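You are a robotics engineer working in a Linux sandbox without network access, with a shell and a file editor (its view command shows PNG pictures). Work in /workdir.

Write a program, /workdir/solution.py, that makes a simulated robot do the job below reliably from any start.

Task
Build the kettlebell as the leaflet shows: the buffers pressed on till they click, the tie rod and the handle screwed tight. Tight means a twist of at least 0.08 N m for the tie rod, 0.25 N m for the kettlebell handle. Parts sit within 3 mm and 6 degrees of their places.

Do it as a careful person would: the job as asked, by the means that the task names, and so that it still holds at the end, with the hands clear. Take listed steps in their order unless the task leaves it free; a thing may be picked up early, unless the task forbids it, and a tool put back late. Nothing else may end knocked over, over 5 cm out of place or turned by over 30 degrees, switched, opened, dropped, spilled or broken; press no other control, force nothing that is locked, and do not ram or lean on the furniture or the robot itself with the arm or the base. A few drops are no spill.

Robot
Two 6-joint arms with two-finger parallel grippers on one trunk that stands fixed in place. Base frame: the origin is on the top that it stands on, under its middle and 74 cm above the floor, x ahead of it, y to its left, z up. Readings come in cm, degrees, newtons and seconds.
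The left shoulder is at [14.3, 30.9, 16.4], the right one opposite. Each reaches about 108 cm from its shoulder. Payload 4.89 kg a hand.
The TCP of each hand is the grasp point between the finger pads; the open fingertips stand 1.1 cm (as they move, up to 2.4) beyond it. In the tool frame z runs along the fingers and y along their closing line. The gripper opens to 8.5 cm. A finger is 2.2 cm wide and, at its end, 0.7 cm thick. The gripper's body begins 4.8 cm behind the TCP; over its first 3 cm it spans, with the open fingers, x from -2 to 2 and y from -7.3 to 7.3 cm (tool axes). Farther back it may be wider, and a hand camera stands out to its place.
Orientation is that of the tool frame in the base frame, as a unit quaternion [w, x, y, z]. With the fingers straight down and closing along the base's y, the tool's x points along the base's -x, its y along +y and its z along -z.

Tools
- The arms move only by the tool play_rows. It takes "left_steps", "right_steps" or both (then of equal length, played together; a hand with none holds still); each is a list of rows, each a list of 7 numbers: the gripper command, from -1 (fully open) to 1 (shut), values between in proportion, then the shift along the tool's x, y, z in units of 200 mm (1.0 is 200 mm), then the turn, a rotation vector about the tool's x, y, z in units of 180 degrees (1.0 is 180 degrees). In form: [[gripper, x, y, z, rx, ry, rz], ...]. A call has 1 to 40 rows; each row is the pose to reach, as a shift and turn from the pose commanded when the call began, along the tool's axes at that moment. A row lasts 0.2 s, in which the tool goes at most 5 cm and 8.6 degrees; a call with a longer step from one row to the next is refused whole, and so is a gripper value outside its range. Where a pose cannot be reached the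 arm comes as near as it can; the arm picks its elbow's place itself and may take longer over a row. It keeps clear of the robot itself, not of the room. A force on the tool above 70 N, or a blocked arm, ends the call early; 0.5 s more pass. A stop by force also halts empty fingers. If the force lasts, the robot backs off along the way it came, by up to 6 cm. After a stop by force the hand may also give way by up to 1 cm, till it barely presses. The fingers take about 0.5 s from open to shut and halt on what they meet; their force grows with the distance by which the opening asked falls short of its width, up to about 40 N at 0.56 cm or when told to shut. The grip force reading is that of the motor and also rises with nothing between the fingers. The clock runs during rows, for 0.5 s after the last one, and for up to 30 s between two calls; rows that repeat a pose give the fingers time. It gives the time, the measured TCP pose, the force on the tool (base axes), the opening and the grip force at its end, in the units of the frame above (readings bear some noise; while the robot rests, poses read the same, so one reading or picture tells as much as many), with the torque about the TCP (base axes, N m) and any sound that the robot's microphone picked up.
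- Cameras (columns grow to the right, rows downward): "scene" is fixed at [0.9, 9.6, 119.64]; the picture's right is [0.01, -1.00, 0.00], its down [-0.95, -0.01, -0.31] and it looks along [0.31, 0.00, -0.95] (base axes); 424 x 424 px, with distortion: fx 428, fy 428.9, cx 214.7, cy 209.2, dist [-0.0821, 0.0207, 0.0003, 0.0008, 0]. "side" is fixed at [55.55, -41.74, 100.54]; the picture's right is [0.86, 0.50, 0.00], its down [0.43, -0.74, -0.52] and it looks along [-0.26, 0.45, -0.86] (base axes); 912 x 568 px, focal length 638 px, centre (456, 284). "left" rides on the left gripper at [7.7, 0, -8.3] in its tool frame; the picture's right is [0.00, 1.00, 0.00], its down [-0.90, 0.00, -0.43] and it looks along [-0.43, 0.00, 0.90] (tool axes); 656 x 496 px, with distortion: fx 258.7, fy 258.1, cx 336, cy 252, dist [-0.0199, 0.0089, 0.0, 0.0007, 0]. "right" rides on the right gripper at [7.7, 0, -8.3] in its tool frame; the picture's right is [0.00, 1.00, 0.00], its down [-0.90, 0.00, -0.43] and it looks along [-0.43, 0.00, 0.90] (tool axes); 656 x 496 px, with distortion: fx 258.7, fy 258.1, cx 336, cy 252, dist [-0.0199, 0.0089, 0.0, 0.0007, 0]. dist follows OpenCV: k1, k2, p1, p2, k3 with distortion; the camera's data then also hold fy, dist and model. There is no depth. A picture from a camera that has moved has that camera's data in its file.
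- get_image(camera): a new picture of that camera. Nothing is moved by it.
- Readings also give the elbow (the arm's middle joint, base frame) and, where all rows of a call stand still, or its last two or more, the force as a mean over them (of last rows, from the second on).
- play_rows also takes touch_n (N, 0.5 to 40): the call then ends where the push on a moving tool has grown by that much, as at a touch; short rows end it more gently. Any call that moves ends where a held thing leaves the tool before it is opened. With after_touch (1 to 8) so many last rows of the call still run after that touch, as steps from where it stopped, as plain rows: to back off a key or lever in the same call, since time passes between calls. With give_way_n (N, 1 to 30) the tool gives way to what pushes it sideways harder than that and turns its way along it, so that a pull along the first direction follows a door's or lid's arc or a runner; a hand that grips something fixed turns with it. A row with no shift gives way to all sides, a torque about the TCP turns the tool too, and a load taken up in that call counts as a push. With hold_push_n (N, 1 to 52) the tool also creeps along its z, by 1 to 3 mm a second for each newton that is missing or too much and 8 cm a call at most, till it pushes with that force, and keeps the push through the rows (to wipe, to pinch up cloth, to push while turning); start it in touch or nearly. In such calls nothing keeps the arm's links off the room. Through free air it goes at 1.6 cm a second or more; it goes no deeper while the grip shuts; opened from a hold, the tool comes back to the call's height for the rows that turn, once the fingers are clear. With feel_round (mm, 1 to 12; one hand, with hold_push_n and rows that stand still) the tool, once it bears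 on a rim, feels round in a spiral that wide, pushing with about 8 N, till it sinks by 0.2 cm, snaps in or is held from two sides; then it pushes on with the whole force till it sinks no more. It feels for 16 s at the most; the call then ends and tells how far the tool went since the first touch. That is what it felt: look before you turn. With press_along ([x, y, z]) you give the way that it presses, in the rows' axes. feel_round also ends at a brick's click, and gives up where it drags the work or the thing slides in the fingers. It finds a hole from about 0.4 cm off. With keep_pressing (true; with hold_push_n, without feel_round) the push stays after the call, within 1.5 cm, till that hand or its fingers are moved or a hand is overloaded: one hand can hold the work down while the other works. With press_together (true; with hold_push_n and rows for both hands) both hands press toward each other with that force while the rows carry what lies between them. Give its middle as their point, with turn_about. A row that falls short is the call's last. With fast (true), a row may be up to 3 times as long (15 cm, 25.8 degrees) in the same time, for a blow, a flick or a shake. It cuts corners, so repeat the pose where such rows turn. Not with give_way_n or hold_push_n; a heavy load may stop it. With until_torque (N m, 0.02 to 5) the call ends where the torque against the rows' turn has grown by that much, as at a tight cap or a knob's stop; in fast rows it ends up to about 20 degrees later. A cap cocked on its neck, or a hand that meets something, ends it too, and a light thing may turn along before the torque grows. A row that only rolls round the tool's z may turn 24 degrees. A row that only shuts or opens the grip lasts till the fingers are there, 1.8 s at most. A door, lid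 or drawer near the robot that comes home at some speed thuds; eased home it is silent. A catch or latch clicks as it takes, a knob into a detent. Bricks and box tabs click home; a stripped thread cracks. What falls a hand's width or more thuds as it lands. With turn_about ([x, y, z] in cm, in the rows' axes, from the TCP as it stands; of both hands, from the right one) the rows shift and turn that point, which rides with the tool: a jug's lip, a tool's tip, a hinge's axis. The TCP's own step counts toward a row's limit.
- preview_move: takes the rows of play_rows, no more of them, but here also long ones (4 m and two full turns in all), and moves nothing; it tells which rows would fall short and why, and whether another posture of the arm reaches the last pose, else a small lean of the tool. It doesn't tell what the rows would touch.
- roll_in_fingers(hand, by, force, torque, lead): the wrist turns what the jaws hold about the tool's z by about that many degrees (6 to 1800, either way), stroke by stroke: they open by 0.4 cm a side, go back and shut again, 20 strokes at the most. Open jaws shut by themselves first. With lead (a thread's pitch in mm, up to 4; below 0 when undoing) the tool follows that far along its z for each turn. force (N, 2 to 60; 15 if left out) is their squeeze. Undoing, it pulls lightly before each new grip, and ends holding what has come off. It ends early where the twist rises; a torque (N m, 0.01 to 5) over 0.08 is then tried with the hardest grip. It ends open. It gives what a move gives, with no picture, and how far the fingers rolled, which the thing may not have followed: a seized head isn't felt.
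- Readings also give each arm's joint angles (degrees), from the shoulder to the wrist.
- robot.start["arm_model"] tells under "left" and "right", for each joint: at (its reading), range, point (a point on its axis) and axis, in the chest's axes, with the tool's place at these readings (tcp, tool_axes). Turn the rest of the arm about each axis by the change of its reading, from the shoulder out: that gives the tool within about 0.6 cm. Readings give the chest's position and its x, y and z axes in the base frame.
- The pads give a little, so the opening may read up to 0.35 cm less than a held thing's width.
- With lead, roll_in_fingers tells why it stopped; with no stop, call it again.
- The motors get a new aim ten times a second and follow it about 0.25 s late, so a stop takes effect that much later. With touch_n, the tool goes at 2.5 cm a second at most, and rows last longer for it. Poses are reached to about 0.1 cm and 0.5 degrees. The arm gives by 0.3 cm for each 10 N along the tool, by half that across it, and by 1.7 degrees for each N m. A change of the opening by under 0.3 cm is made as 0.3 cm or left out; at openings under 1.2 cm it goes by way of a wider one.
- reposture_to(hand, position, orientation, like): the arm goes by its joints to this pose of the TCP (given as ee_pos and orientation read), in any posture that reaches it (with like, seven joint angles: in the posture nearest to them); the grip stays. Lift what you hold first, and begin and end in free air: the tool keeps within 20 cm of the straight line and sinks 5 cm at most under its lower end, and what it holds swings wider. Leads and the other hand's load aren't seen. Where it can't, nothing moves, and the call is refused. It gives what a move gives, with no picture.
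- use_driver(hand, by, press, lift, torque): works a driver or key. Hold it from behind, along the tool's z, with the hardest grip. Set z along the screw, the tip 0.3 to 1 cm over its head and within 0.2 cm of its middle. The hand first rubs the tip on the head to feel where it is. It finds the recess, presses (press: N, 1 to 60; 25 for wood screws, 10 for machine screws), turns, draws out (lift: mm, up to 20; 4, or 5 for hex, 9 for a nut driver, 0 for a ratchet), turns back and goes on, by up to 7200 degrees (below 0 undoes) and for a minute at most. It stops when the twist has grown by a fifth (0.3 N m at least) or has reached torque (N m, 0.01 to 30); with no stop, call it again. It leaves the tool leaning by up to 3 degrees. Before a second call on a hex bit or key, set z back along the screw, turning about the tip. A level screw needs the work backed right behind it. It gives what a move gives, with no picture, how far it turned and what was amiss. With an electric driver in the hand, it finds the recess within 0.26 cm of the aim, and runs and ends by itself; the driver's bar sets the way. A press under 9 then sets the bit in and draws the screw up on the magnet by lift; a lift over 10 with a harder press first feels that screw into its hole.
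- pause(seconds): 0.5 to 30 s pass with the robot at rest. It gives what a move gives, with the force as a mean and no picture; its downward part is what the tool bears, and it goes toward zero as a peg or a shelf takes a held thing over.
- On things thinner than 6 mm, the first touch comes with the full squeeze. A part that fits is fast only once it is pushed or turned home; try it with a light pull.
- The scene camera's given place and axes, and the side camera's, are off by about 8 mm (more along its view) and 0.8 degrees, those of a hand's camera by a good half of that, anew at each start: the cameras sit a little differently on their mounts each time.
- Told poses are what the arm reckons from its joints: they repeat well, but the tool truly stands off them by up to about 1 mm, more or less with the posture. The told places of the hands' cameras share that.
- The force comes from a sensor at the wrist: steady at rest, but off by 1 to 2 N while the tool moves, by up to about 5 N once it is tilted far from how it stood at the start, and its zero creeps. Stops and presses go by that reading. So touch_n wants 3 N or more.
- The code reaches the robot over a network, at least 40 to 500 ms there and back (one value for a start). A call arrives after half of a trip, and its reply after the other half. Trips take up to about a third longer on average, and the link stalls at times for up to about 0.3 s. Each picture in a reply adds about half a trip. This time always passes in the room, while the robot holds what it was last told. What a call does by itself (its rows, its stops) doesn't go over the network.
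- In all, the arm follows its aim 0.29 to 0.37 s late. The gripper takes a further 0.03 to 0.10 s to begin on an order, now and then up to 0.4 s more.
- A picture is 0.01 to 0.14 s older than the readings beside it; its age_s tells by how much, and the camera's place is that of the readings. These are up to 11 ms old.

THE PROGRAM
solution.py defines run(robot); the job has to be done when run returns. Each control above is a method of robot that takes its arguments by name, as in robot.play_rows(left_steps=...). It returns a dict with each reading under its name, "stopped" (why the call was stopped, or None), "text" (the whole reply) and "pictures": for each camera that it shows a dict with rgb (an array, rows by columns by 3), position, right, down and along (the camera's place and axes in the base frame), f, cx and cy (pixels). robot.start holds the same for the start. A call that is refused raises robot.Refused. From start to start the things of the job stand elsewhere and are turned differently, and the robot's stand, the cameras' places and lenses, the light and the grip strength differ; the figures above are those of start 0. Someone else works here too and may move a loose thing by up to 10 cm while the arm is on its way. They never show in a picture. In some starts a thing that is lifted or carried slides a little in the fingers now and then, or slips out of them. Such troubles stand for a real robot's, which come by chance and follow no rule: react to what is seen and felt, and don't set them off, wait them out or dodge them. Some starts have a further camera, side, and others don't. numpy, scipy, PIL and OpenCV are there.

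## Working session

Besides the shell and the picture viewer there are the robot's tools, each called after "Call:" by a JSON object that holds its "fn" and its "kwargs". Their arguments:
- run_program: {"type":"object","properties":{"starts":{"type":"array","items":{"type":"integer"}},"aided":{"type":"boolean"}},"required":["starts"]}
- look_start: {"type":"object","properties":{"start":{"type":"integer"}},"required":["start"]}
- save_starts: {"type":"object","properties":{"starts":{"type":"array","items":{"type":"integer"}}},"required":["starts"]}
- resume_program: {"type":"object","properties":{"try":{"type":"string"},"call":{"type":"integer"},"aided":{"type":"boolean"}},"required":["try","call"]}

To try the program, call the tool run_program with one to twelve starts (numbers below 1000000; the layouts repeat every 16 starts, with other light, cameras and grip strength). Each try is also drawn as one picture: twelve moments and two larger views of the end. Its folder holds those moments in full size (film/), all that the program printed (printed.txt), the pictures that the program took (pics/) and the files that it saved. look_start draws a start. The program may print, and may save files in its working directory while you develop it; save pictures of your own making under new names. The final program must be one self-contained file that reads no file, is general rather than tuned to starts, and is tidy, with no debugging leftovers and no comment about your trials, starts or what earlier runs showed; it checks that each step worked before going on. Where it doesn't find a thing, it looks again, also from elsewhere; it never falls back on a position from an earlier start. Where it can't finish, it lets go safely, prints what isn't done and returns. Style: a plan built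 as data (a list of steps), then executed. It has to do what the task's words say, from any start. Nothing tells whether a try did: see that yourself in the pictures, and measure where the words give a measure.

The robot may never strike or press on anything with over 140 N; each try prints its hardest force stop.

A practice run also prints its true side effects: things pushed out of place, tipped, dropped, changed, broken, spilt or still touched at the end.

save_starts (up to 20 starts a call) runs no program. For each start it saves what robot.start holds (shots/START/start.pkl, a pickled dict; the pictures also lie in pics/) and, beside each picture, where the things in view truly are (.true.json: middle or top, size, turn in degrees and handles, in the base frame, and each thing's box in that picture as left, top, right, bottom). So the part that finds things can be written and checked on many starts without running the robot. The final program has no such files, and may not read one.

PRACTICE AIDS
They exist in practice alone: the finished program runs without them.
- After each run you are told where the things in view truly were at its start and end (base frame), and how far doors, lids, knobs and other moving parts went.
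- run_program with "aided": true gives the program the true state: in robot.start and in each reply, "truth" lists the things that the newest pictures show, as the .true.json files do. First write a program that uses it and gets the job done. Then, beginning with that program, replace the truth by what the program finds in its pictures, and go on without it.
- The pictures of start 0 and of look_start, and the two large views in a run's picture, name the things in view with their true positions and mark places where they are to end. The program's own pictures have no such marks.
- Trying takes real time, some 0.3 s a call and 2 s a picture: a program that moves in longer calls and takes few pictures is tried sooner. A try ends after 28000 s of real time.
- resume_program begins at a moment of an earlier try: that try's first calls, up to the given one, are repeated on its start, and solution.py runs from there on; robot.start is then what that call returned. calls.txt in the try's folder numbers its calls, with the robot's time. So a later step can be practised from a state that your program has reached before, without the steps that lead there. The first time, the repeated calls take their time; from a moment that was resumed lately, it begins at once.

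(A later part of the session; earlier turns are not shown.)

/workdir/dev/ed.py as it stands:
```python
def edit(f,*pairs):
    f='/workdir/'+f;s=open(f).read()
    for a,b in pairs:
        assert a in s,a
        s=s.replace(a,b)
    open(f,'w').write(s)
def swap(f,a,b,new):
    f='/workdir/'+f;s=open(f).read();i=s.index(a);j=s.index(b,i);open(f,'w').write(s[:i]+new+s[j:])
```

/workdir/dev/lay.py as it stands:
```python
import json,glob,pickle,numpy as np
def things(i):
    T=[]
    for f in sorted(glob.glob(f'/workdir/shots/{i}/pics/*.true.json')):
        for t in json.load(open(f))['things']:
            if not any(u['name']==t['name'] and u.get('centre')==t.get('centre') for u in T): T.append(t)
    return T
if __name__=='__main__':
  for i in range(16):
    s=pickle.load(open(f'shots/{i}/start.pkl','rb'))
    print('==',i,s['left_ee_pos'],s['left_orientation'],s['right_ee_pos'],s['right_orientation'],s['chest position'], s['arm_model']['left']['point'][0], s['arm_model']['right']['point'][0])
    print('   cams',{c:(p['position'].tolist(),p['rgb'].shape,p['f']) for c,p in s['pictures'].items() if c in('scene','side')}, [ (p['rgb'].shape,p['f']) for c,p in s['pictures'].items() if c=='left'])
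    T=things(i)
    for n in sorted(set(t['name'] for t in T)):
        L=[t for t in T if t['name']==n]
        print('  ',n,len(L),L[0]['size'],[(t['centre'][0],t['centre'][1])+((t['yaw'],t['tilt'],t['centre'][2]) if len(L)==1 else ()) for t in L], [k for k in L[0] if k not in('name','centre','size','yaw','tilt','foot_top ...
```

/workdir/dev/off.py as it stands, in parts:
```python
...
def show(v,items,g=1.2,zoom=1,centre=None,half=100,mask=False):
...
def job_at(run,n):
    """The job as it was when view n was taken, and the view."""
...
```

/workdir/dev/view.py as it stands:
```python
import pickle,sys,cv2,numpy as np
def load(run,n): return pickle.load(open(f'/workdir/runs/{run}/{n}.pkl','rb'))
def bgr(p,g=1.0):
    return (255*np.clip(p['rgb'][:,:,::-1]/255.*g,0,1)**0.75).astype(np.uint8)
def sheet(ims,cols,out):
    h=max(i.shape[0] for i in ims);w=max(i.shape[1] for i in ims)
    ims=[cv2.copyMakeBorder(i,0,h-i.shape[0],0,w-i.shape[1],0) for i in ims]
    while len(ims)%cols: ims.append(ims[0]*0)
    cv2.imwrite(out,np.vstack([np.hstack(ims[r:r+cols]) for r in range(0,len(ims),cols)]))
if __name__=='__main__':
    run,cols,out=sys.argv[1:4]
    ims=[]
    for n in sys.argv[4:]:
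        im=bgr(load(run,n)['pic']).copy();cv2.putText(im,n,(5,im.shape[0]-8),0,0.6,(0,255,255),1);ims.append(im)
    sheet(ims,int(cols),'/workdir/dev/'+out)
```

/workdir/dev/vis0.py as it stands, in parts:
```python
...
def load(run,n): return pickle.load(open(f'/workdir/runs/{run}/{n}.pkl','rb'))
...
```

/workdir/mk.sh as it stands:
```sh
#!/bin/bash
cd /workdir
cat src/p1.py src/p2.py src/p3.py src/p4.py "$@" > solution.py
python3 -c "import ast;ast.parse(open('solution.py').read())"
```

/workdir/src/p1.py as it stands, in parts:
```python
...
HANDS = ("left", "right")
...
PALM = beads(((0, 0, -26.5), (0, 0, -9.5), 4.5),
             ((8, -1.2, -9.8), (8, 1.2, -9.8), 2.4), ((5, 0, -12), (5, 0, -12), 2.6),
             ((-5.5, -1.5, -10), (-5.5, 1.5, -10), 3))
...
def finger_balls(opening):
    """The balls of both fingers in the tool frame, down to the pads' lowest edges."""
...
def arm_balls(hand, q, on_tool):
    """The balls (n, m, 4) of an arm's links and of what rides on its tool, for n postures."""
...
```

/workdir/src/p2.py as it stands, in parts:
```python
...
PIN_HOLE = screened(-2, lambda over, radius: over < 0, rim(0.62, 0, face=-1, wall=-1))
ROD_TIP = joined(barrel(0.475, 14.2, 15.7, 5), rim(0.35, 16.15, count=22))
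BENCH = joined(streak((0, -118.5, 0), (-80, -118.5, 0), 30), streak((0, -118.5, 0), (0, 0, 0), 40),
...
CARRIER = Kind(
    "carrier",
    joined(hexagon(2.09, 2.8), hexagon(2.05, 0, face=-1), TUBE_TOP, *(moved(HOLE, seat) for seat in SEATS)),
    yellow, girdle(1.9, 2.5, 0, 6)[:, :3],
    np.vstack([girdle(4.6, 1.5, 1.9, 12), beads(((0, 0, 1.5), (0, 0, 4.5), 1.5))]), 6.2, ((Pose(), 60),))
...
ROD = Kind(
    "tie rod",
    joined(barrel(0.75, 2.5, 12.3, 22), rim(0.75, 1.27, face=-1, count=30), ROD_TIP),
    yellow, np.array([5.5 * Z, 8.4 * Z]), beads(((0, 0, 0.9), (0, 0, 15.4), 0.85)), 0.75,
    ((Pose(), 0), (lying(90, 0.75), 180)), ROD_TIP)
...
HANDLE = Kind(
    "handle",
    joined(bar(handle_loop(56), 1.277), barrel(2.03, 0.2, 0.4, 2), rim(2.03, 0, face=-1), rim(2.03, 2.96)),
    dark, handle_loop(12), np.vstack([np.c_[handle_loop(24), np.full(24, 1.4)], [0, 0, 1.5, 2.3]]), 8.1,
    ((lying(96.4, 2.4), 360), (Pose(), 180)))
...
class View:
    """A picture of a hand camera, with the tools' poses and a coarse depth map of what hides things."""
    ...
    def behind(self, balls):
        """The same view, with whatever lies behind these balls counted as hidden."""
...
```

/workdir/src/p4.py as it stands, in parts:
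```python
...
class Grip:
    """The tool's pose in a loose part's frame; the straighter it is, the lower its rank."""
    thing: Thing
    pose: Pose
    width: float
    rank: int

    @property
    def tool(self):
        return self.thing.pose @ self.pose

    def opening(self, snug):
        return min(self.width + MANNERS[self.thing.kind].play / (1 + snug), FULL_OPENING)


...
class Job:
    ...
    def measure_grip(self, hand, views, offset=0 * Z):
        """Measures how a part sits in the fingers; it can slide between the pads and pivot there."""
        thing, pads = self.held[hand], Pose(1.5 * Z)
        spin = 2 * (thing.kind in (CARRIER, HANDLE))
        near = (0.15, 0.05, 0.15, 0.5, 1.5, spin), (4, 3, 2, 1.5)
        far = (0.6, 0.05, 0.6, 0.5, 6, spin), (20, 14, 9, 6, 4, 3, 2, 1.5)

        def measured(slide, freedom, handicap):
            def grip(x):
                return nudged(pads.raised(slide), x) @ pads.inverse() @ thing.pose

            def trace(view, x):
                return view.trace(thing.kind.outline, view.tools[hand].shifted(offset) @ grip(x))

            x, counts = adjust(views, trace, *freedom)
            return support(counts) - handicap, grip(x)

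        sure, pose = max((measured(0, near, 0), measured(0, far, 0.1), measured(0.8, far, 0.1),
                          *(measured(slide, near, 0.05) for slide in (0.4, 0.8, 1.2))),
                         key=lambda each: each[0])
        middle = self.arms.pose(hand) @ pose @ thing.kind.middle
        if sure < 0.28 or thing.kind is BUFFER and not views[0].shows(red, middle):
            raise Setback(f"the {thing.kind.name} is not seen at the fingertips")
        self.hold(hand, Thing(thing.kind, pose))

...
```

```bash
cd /workdir/dev && cat v4.py && echo ---- && cat dig.py && echo ---- && cat x_drop.py x_cfg.py && echo ---- && cat rnd.py && ls ../runs
```

```text
from off import *
ims=[]
for run,n in (('019_start3',135),('019_start3',136),('022_start6',103)):
    job,v=job_at(run,n);h=v.hand;ref=job.held[h].pose;job.measure_grip(h,[v]);new=job.held[h].pose;print(ref.p,new.p,v.read[h+'_ee_pos'])
    for pose in (ref,new):
        im=show(v,[(ROD.outline,v.tools[h]@pose)],zoom=3,centre=v.tools[h]@(4*Z),half=125);ims.append(im[:,270:-270])
cv2.imwrite('a.png',np.hstack(ims))
----
import sys,re,glob
for run in sys.argv[1:]:
  for d in sorted(glob.glob(f'/workdir/runs/{run}*')):
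    L=open(d+'/log.txt').read().split('\n');print('##',d.split('/')[-1]);step='';fn=[];hs=[];cl=[];kind=''
    for i,l in enumerate(L):
        s=l.strip()
        if s.startswith('====='): step=' '.join(s.split()[1:-2]).replace(',)',')').replace(' ()','')
        m=re.match(r'=\s+height (\S+)',s)
        if m: hs.append(m[1])
        if 'snap' in s and s.startswith('#'):
            F=lambda x:re.search(r'F\[.*?(\S+)\s*\]',x)[1];cl.append(F(L[i-1]) if 'F[' in L[i-1] else '?')
        if s.startswith('#') and ('left the tool' in s or 'feel_round' in s or 'blocked' in s or '70 N' in s or ('heard' in s and 'snap' not in s)): print('  ',step,re.sub(r' F\[.*T\[.*?\]','',s)[:150].replace('stopped in ','').replace('the held thing left the tool; the comman','LEFT'))
        if s.startswith('TEXT') and 'roll' not in L[i-1] and 'lead' not in L[i-1]: print('      ',s[5:260])
        if s.startswith('!') and not L[i-1].strip().startswith('!') and 'left the tool' not in s: print('  ',step,s[:100],'| after',[re.match(r'#\d+',x.strip())[0] for x in L[:i] if x.strip().startswith('#')][-1])
        if s.startswith('> look_round') or s=='> survey' and step!='survey': print('     ',s[:60])
    print('   heights',' '.join(hs),'| before click',' '.join(cl),'| noway',sum('NoWay' in l for l in L),'| survey calls',next((l.split()[-1] for l in L if 'insert_carrier' in l),None))
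----

# drop test: lets parts fall over the assembly and photographs the outcome
def _drop(job, kind, where, z):
    hand = job.fetch(kind)
    grip = job.held[hand].pose.inverse()
    job.mover.enter(job.mover.way(hand, [upright(job.base.p + where + z * Z, yaw) @ grip], 5, [BASE]) for yaw in range(0, 360, 30))
    job.arms.jaws(hand, 7); job.unhold(hand); job.robot.pause(seconds=2)
    job.arms.rise(hand, 8)
    job.looks_at(job.base.p)
PLAN = [("d", _drop, WEIGHT, np.array(w), 13) for w in _WHERE]
_WHERE=[(0,5,0),(-3,-3,0),(4,-4,0)]
----
"""Random places of a dropped or moved part: can it be fetched and brought?"""
from fake import *
mode,n0,n1=sys.argv[1],int(sys.argv[2]),int(sys.argv[3])
for seed in (range(n0,n1) if n0>=0 else map(int,sys.argv[5:])):
    rng=np.random.default_rng(seed);s=seed%16;info={}
    kind={'w':WEIGHT,'W':WEIGHT,'b':BUFFER,'B':BUFFER,'f':BUFFER,'r':ROD,'h':HANDLE,'s':SHELL,'c':CARRIER}[mode]
    order=[CARRIER]+[WEIGHT]*6+[BUFFER]*6+[ROD,SHELL,HANDLE];i=order.index(kind)+rng.integers(MANNERS[kind].count)
    def change(job):
        cnt={}
        for k in order[:i]:
            job.loose.remove(min((t for t in job.loose if t.kind is k),key=lambda t:length(t.middle-job.base.p)));c=cnt[k]=cnt.get(k,-1)+1
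            job.built.append(Thing(k,Pose((SEATS[c] if k in(WEIGHT,BUFFER) else 0)+MANNERS[k].seat*Z)))
        T=[t for t in job.loose if t.kind is kind];t=T[rng.integers(len(T))];job.loose.remove(t)
        while 1:
            p=t.middle+(job.base.p-t.middle)*rng.uniform(0,1)*(mode in 'wbfr')+rng.uniform(0,10)*heading(rng.uniform(0,360))
            if len(sys.argv)>4: p=job.base.p+rng.uniform(8.3,float(sys.argv[4]))*heading(rng.uniform(0,360))
            rest=kind.rests[mode in 'wbr'][0]
            if mode=='f': rest=kind.flip
            new=Thing(kind,upright(p*[1,1,0],rng.uniform(0,360))@rest.shifted(-(rest@kind.middle)*[1,1,0]))
            B=new.balls[None]
            if ball_gaps(B,np.vstack([job.obstacles(),*job.mover.fixed.values()]))[0]>-.1 and job.mover.room.gaps(B).min()>0 and length((new.middle-job.base.p)[:2])>8 and -6<p[0] and p[1]>-58: break
        job.loose.append(new);info['p']=new.middle.round(1);info['d']=length((new.middle-job.base.p)[:2]).round(1);info['t']=Thing(kind,new.pose)
        job.misses=[];f=job.pick
        def pick(things): return f([x for x in things if x.kind is not kind or x not in T])
        job.pick=pick;g=job.shove;job.shove=lambda things:g([x for x in things if x not in T]);w=job.in_the_way;job.in_the_way=lambda things:w([x for x in things if x not in T])
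    steps=[x for x in PLAN[1:] if x[1] is not Job.screw_rod]
    job,res=dry(s,change,steps[i:i+1]);print(seed,info['p'],info['d'],'ax',round(abs(wrap(bearing(info['t'].pose.R[:,2])-bearing(info['p']-job.base.p),180))),res,flush=True)
002_start12
003_start9
004_start9
005_start9
006_start9
007_start9
008_start9
009_start9
010_start9
011_start9
012_start9
013_start9
014_start0
015_start0
015_start1
015_start2
015_start3
015_start4
015_start5
015_start6
015_start7
016_start10
016_start11
016_start12
016_start13
016_start14
016_start15
016_start8
016_start9
017_start9
018_start9
019_start0
019_start1
019_start3
019_start4
020_start1
021_start4
022_start1
022_start2
022_start5
022_start6
023_start2
024_start2
```

```bash
cd /workdir/dev && cat > w1.py <<'E'
from off import *
job,v=job_at('019_start3',135);h=v.hand;r=v.read
ims=[]
for shrink in (0,0.5):
    B=np.vstack([arm_balls(k,np.delete(r[k+'_joint angles'],2),np.vstack([PALM,finger_balls(r[k+'_width'])]))[0] for k in HANDS])
    B[:,3]-=shrink*(B[:,3]>1.5)
    w=View(v.pic,h,v.tools,job.mounts).behind(B)
    ims.append(show(w,[(ROD.outline,v.tools[h]@job.held[h].pose)],zoom=1.2,mask=True))
cv2.imwrite('a.png',np.hstack(ims))
E
python3 w1.py
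```

```text
(no output)
```

View /workdir/dev/a.png

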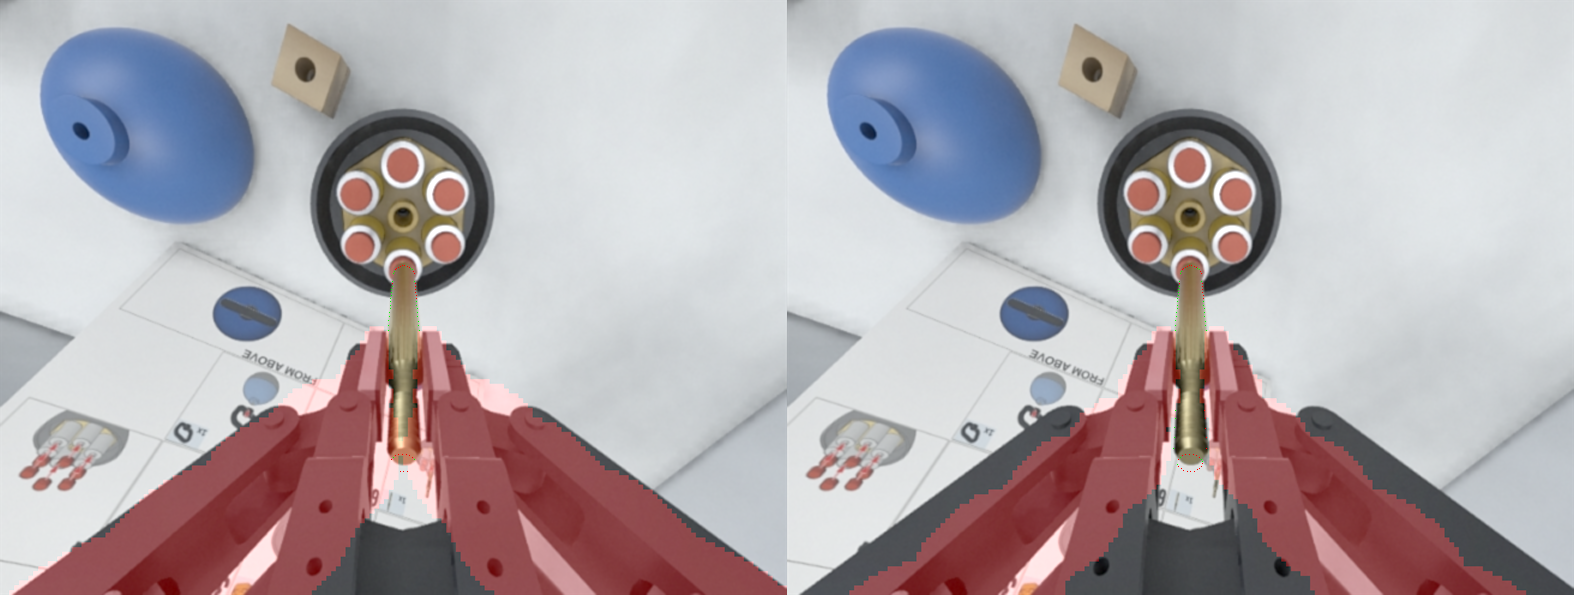

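```bash
cd /workdir/dev && cat > _e.py <<'E'
from ed import *
edit('src/p2.py',('''    @property
    def camera(self):''','''    def bare(self):
        """The same view, with nothing counted as hidden."""
        view = copy.copy(self)
        view.depth = np.full_like(self.depth, np.inf)
        return view

    @property
    def camera(self):'''))
edit('src/p4.py',('''        spin = 2 * (thing.kind in (CARRIER, HANDLE))
''','''        views = [view.bare() if thing.kind is ROD else view for view in views]  # it lies between the knuckles
        spin = 2 * (thing.kind in (CARRIER, HANDLE))
'''))
E
python3 _e.py; cat > w2.py <<'E'
from off import *
import re
ims=[]
for d in sorted(glob.glob('/workdir/runs/019*')+glob.glob('/workdir/runs/02[24]_start*')):
    L=[l.strip() for l in open(d+'/log.txt')]
    for i,l in enumerate(L):
        m=re.match(r'> measure_grip (\w+) \[v(\d+)\]',l)
        if m:
            h=m[1];job,v=job_at(d.split('/')[-1],int(m[2]));k=job.held[h].kind;ref=job.held[h].pose
            if k is not ROD: continue
            job.measure_grip(h,[v]);new=job.held[h].pose
            hh=next((x for x in L[i:i+40] if re.match(r'=\s+height',x)),'')
            print(d[-10:],m[2],ref.p.round(2),new.p.round(2),round(180-new.lean,1),'grip pt',(new@(11*Z)).round(2),hh)
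            im=show(v.bare(),[(ROD.outline,v.tools[h]@new)],zoom=2.5,centre=v.tools[h]@(2*Z),half=110);ims.append(im[:,220:-220])
cv2.imwrite('a.png',np.hstack(ims))
E
python3 w2.py
```

```text
019_start0 92 [-0.2  -0.06 13.44] [ 0.04 -0.06 13.59] 0.5 grip pt [-0.03 -0.    2.59] =  height -0.07 (0.1s)
019_start0 93 [ 0.11 -0.07 13.41] [ 0.47 -0.06 14.61] 2.1 grip pt [ 0.06 -0.01  3.62] =  height -0.07 (0.1s)
019_start3 135 [-0.42 -0.01 13.44] [-0.23  0.02 13.58] 0.2 grip pt [-0.2   0.02  2.58] =  height -0.18 (0.1s)
019_start3 136 [-0.17  0.01 13.41] [-0.17  0.01 13.58] 0.0 grip pt [-0.17  0.02  2.58] =  height -0.18 (0.1s)
019_start4 84 [-0.17  0.01 13.37] [ 0.59 -0.06 13.4 ] 1.8 grip pt [ 0.25 -0.09  2.4 ] =  height -0.17 (0.1s)
019_start4 85 [ 0.05 -0.07 13.36] [ 0.04 -0.04 13.54] 0.5 grip pt [-0.04 -0.08  2.54] =  height -0.17 (0.1s)
022_start1 103 [-0.14  0.02 13.43] [-0.05  0.04 13.5 ] 0.5 grip pt [ 0.02 -0.03  2.5 ] =  height -0.16 (0.1s)
022_start1 104 [-0.    0.03 13.4 ] [-0.03  0.04 13.59] 0.4 grip pt [-0.05 -0.04  2.59] =  height -0.16 (0.1s)
022_start5 83 [-0.27  0.   13.41] [ 0.67 -0.06 13.51] 0.3 grip pt [ 0.63 -0.1   2.51] =  height 0.15 (0.1s)
022_start5 84 [ 0.85 -0.09 13.07] [ 0.73 -0.06 13.6 ] 0.9 grip pt [ 0.57 -0.09  2.6 ] =  height 0.15 (0.1s)
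022_start6 103 [-0.27  0.01 13.44] [-0.04 -0.   13.6 ] 0.3 grip pt [-0.09 -0.01  2.6 ] =  height -0.10 (0.1s)
022_start6 104 [ 0.02 -0.01 13.43] [ 0.03  0.02 13.58] 0.4 grip pt [-0.05  0.    2.58] =  height -0.10 (0.1s)
024_start2 21 [-0.05  0.03 13.49] [ 0.75  0.05 13.6 ] 0.4 grip pt [ 0.72 -0.02  2.6 ] =  height -0.00 (0.3s)
024_start2 22 [-0.13  0.13 13.45] [ 1.1   0.06 13.53] 1.2 grip pt [ 0.88 -0.01  2.53] =  height -0.00 (0.3s)
024_start2 23 [-0.05  0.13 13.42] [ 1.02  0.08 13.35] 1.3 grip pt [ 0.79 -0.02  2.36] =  height -0.00 (0.3s)
024_start2 24 [ 0.03  0.15 13.44] [ 0.91 -0.   13.24] 1.1 grip pt [ 0.7  -0.03  2.24] =  height -0.00 (0.3s)
```

View /workdir/dev/a.png

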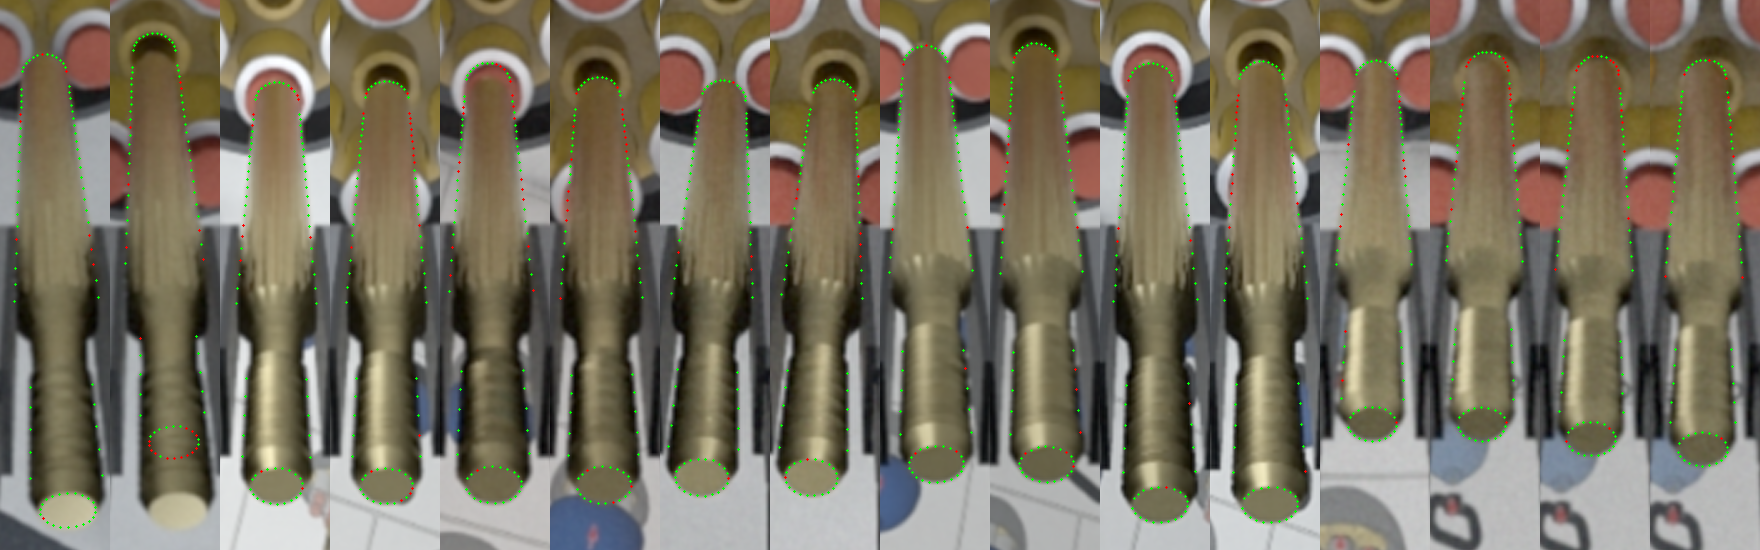

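```bash
cd /workdir/dev && python3 - <<'E'
import json,glob
f=sorted(glob.glob('/workdir/shots/0/pics/*scene.true.json')+glob.glob('/workdir/shots/0/*scene.true.json'))
d=json.load(open(f[0]))
T=d if isinstance(d,list) else d.get('things',d)
for t in T:
    if 'rod' in str(t.get('name','')) or 'block' in str(t.get('name','')): print(t)
E
cat v7.py
```

```text
{'name': 'tie rod', 'centre': [30.5, -3.5, 8.2], 'size': [1.5, 1.5, 15.9], 'yaw': -90.0, 'tilt': 0, 'foot_top_z': [0.2, 16.1], 'box': [261, 226, 270, 242]}
from off import *
S=[('019_start0',90,91,(.07,.08)),('019_start3',133,134,(-.02,-.07)),('019_start4',82,83,(.01,-.02)),('022_start1',96,97,(.04,-.01)),('022_start5',81,82,(0,-.06)),('022_start6',101,102,(0,.04)),('024',19,20,(-.03,-.04))]
for run,a,b,d in S:
    job,v=job_at(run,a);_,w=job_at(run,b);t=[t for t in job.loose if t.kind is ROD][0];true=t.pose.p[:2]+d;out=[]
    for x,th in ((v,True),(w,False)):
        p,s=settle([x.behind(job.obstacles([t]))],ROD,t.pose,(1,1,0,0,0,0),th);t.pose=p;out.append(f'{(p.p[:2]-true).round(2)} {s:.2f}')
    print(run,*out)
```

```bash
cd /workdir/dev && python3 v7.py; sed -i 's/rim(0.35, 16.15, count=22)/rim(0.35, 16.05, count=22)/' ../src/p2.py; echo; python3 v7.py; python3 w2.py; python3 v8.py
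```

```text
019_start0 [ 0.   -0.02] 0.66 [-0.  0.] 0.82
019_start3 [ 0.02 -0.02] 0.70 [0.02 0.02] 0.68
019_start4 [-0.02  0.  ] 0.83 [ 0.02 -0.07] 0.55
022_start1 [-0.02  0.  ] 0.84 [-0.03 -0.04] 0.66
022_start5 [-0.01  0.03] 0.62 [ 0.   -0.01] 0.69
022_start6 [0.   0.01] 0.68 [0. 0.] 0.77
024 [0.   0.01] 0.57 [-0.01  0.01] 0.81

019_start0 [-0.04 -0.05] 0.65 [-0.13 -0.08] 0.80
019_start3 [0.06 0.  ] 0.73 [0.13 0.08] 0.69
019_start4 [0.01 0.03] 0.83 [0.11 0.02] 0.56
022_start1 [0.01 0.03] 0.84 [0.06 0.05] 0.62
022_start5 [0.03 0.05] 0.62 [0.12 0.03] 0.68
022_start6 [0.04 0.03] 0.71 [0.12 0.08] 0.69
024 [0.05 0.01] 0.57 [0.11 0.  ] 0.83
019_start0 92 [-0.2  -0.06 13.44] [ 0.08 -0.06 13.41] 0.3 grip pt [ 0.05 -0.01  2.41] =  height -0.07 (0.1s)
019_start0 93 [ 0.11 -0.07 13.41] [ 0.15 -0.03 13.38] 0.3 grip pt [ 0.11 -0.    2.38] =  height -0.07 (0.1s)
019_start3 135 [-0.42 -0.01 13.44] [-0.19  0.02 13.43] 0.3 grip pt [-0.13  0.02  2.43] =  height -0.18 (0.1s)
019_start3 136 [-0.17  0.01 13.41] [-0.12  0.   13.39] 0.2 grip pt [-0.08  0.02  2.39] =  height -0.18 (0.1s)
019_start4 84 [-0.17  0.01 13.37] [ 0.03 -0.05 13.37] 0.2 grip pt [ 0.02 -0.09  2.37] =  height -0.17 (0.1s)
019_start4 85 [ 0.05 -0.07 13.36] [ 0.08 -0.04 13.37] 0.3 grip pt [ 0.03 -0.09  2.37] =  height -0.17 (0.1s)
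022_start1 103 [-0.14  0.02 13.43] [-0.02  0.03 13.42] 0.4 grip pt [ 0.01 -0.04  2.42] =  height -0.16 (0.1s)
022_start1 104 [-0.    0.03 13.4 ] [ 0.03  0.03 13.39] 0.4 grip pt [ 0.05 -0.04  2.39] =  height -0.16 (0.1s)
022_start5 83 [-0.27  0.   13.41] [ 0.7  -0.07 13.41] 0.3 grip pt [ 0.64 -0.1   2.41] =  height 0.15 (0.1s)
022_start5 84 [ 0.85 -0.09 13.07] [ 0.75 -0.06 13.54] 1.2 grip pt [ 0.53 -0.09  2.54] =  height 0.15 (0.1s)
022_start6 103 [-0.27  0.01 13.44] [ 0.   -0.01 13.44] 0.1 grip pt [-0.01 -0.01  2.44] =  height -0.10 (0.1s)
022_start6 104 [ 0.02 -0.01 13.43] [ 0.1  -0.   13.41] 0.3 grip pt [ 0.04 -0.01  2.41] =  height -0.10 (0.1s)
024_start2 21 [-0.05  0.03 13.49] [ 0.78  0.04 13.5 ] 0.4 grip pt [ 0.72 -0.02  2.5 ] =  height -0.00 (0.3s)
024_start2 22 [-0.13  0.13 13.45] [ 1.13  0.07 13.43] 1.4 grip pt [ 0.89 -0.01  2.43] =  height -0.00 (0.3s)
024_start2 23 [-0.05  0.13 13.42] [ 1.05  0.08 13.25] 1.4 grip pt [ 0.8  -0.01  2.25] =  height -0.00 (0.3s)
024_start2 24 [ 0.03  0.15 13.44] [ 0.95  0.   13.13] 1.2 grip pt [ 0.72 -0.03  2.13] =  height -0.00 (0.3s)
carrier 28 unseen 0 bad x>.3: 0 z>.35: 0 ang>3: 0 med [0.   0.   0.04]
weight 56 unseen 0 bad x>.3: 0 z>.35: 0 ang>3: 0 med [0.01 0.04 0.46]
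buffer 56 unseen 0 bad x>.3: 0 z>.35: 0 ang>3: 7 med [0.05 0.06 1.28]
tie rod 24 unseen 0 bad x>.3: 4 z>.35: 1 ang>3: 1 med [0.01 0.03 0.16]
shell 24 unseen 1 bad x>.3: 0 z>.35: 0 ang>3: 0 med [0.   0.   0.01]
```

```bash
cd /workdir/dev && sed -i 's/rim(0.35, 16.05, count=22)/rim(0.35, 16.1, count=22)/' ../src/p2.py && python3 w2.py | awk '{print $1,$2,$(NF-7),$(NF-6),$(NF-5),$(NF-4)}' | head -20; cat fake.py | head -80
```

```text
019_start0 92 [ 0.1 -0.01 2.41]
019_start0 93 [ 0.11 -0.01 2.42]
019_start3 135 pt [-0.13 0.02 2.47]
019_start3 136 pt [-0.08 0.02 2.43]
019_start4 84 0.04 -0.09 2.4 ]
019_start4 85 [ 0.04 -0.09 2.41]
022_start1 103 [ 0.01 -0.04 2.47]
022_start1 104 [ 0.06 -0.04 2.43]
022_start5 83 [ 0.62 -0.1 2.47]
022_start5 84 [ 0.54 -0.09 2.57]
022_start6 103 pt [-0.01 -0.01 2.48]
022_start6 104 [ 0.04 -0.01 2.45]
024_start2 21 [ 0.73 -0.02 2.54]
024_start2 22 [ 0.88 -0.01 2.49]
024_start2 23 0.8 -0.01 2.3 ]
024_start2 24 [ 0.72 -0.03 2.18]
"""Kinematic dry run of the whole plan on measured layouts, no vision."""
from t10 import *
class Fake:
    def __init__(s):
        s.P={'left':downward((39,40,35)),'right':downward((47,-20,32))};s.w={h:8.5 for h in HANDS};s.n=0;s.rows=0;s.start=s.read();s.job=None;s.want=2
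    def read(s,stopped=None,text=''):
        r={'stopped':stopped,'text':text}
        for h,P in s.P.items():
            q=joints_for(h,P)
            if q is None:
                old=JOINT_RANGE.copy();JOINT_RANGE[:]=[[-170,-95,2,-66,5,-175],[170,112,164,273,170,175]];q=joints_for(h,P);JOINT_RANGE[:]=old
                assert q is not None,('unreachable',h,P.p,P.yaw,P.lean)
            r.update({h+'_ee_pos':P.p,h+'_orientation':np.roll(Rotation.from_matrix(P.R).as_quat(),1),h+'_joint angles':np.insert(q,2,0),h+'_width':s.w[h],h+'_force':[0,0,0],h+'_torque':[0,0,0]})
        return r
    def play_rows(s,**k):
        h='left' if 'left_steps' in k else 'right';rows=np.array(k[h+'_steps']);s.n+=1;s.rows+=len(rows);P=s.P[h];last=P
        assert len(rows)<=40
        for r in rows:
            Q=P@Pose(20*r[1:4],turn(180*r[4:]));d,a=last.gap(Q);assert d<5 and a<8.6,(d,a);last=Q;s.P[h]=Q;s.read()
        if rows[0,0]<1: s.w[h]=(1-rows[0,0])/2*8.5
        elif h not in s.job.held: s.w[h]=s.want
        return s.read()
    def preview_move(s,**k): return {'text':''}
    def roll_in_fingers(s,**k): return {**s.read(text='rose to the torque'),'fingers rolled':2000}
class Dry(Job):
    def look(s,h): return s
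    def behind(s,b): return s
    def refind(s,h,t): pass
    def measure(s,*a,**k): pass
    def take(s,h,g,snug):
        s.robot.want=g.width
        if snug: s.notes.append('snug '+g.thing.kind.name)
        Job.take(s,h,g,snug)
    def on_assembly(s,v): pass
    def refind_base(s,v): pass
    def measure_grip(s,*a): s.robot.want=2.55
    def lower(s,h,seat,*a): s.arms.move(h,s.tool_for(h,seat))
    def press(s,h,m): s.arms.clicks=1
    def twist_handle(s,h): s.robot.want=2.55;Job.twist_handle(s,h);s.screwed[HANDLE]=1000;return True
    def look_round(s,p): s.looks_at(p)
    def shove(s,T):
        t=time.time();w=Job.shove(s,T)
        if w:
            d=w.poses[5].p-w.poses[3].p;w.purpose.pose=w.purpose.pose.shifted(d-0.5*unit(d));s.notes.append(f'shove {length(d):.1f} {time.time()-t:.0f}s')
        return w
    def put_down(s,h,w=()):
        t=s.held[h];Job.put_down(s,h,w);s.notes.append(f'relay {t.kind.name} {180-t.pose.lean:.0f}->lean{s.loose[-1].pose.lean:.0f}')
    def watch(s,*a):
        v=Job.watch(s,*a)
        if len(v)<2: s.notes.append('one watch')
        return v
import off
off.fit=lambda v,o,p,*a:(p,1)
def dry(s,change=None,steps=None):
    j=job_for(s);R=Fake();job=Dry(R);R.job=job;job.notes=[]
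    job.base,job.block,job.loose,job.mover.room,job.mover.floor=j.base,j.block,j.loose,j.mover.room,10
    fails=[0];tr=job.mover.travel
    def travel(*a,**k):
        try: tr(*a,**k)
        except NoWay: fails[0]+=1;raise
    job.mover.travel=travel
    if change: change(job)
    t=time.time();res='ok'
    for name,f,*a in steps or PLAN[1:]:
        try: getattr(job,f.__name__)(*a)
        except (Setback,Stuck,AssertionError) as e: res=f'FAIL {name}: {e!r} {getattr(e,"place","")}';break
    return job,f'{s} {res} calls {R.n} rows {R.rows} noway {fails[0]} {job.notes} {time.time()-t:.0f}s'
if __name__=='__main__':
    for s in map(int,sys.argv[1:] or range(16)): print(dry(s)[1],flush=True)
```

```bash
cd /workdir/dev && sed -i 's/    def behind(s,b): return s/    def behind(s,b): return s\n    def bare(s): return s/' fake.py && (python3 fake.py 0 1 2 3 4 5 6 7 > f1.txt 2>&1 & python3 fake.py 8 9 10 11 12 13 14 15 > f2.txt 2>&1; wait); cat f1.txt f2.txt | cut -c1-220; cd .. && ./mk.sh dev/hook.py
```

```text
0 ok calls 262 rows 1419 noway 10 ['relay weight 15->lean0', 'relay weight 30->lean0', 'relay buffer 15->lean0', 'relay buffer 15->lean0'] 15s
1 ok calls 230 rows 1322 noway 9 ['relay buffer 15->lean0'] 12s
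2 ok calls 272 rows 1499 noway 8 ['relay weight 15->lean0', 'relay weight 15->lean0', 'relay buffer 30->lean0', 'relay shell 0->lean0', 'snug buffer', 'relay buffer 30->lean0'] 19s
3 ok calls 230 rows 1247 noway 6 ['relay weight 15->lean0'] 9s
4 ok calls 232 rows 1301 noway 1 ['relay buffer 30->lean0'] 7s
5 ok calls 236 rows 1254 noway 2 ['relay weight 15->lean0', 'relay buffer 30->lean0'] 10s
6 ok calls 275 rows 1475 noway 6 ['relay weight 30->lean0', 'relay weight 30->lean0', 'relay buffer 15->lean0', 'relay buffer 15->lean0', 'relay buffer 15->lean0'] 18s
7 ok calls 240 rows 1248 noway 30 ['relay weight 15->lean0', 'relay weight 15->lean0'] 11s
8 ok calls 224 rows 1140 noway 2 ['relay buffer 45->lean0'] 7s
9 ok calls 228 rows 1220 noway 5 ['relay buffer 15->lean0'] 7s
10 ok calls 236 rows 1281 noway 1 ['relay buffer 15->lean0', 'relay buffer 15->lean0'] 9s
11 ok calls 226 rows 1243 noway 6 ['relay weight 30->lean0'] 9s
12 ok calls 238 rows 1231 noway 1 ['relay weight 15->lean0', 'relay weight 15->lean0'] 10s
13 ok calls 243 rows 1309 noway 0 ['relay weight 15->lean0', 'relay buffer 15->lean0', 'one watch'] 10s
14 ok calls 238 rows 1319 noway 2 ['relay weight 15->lean0', 'relay handle 90->lean96', 'one watch'] 10s
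15 ok calls 232 rows 1263 noway 7 ['relay buffer 15->lean0', 'relay buffer 30->lean0'] 10s
```

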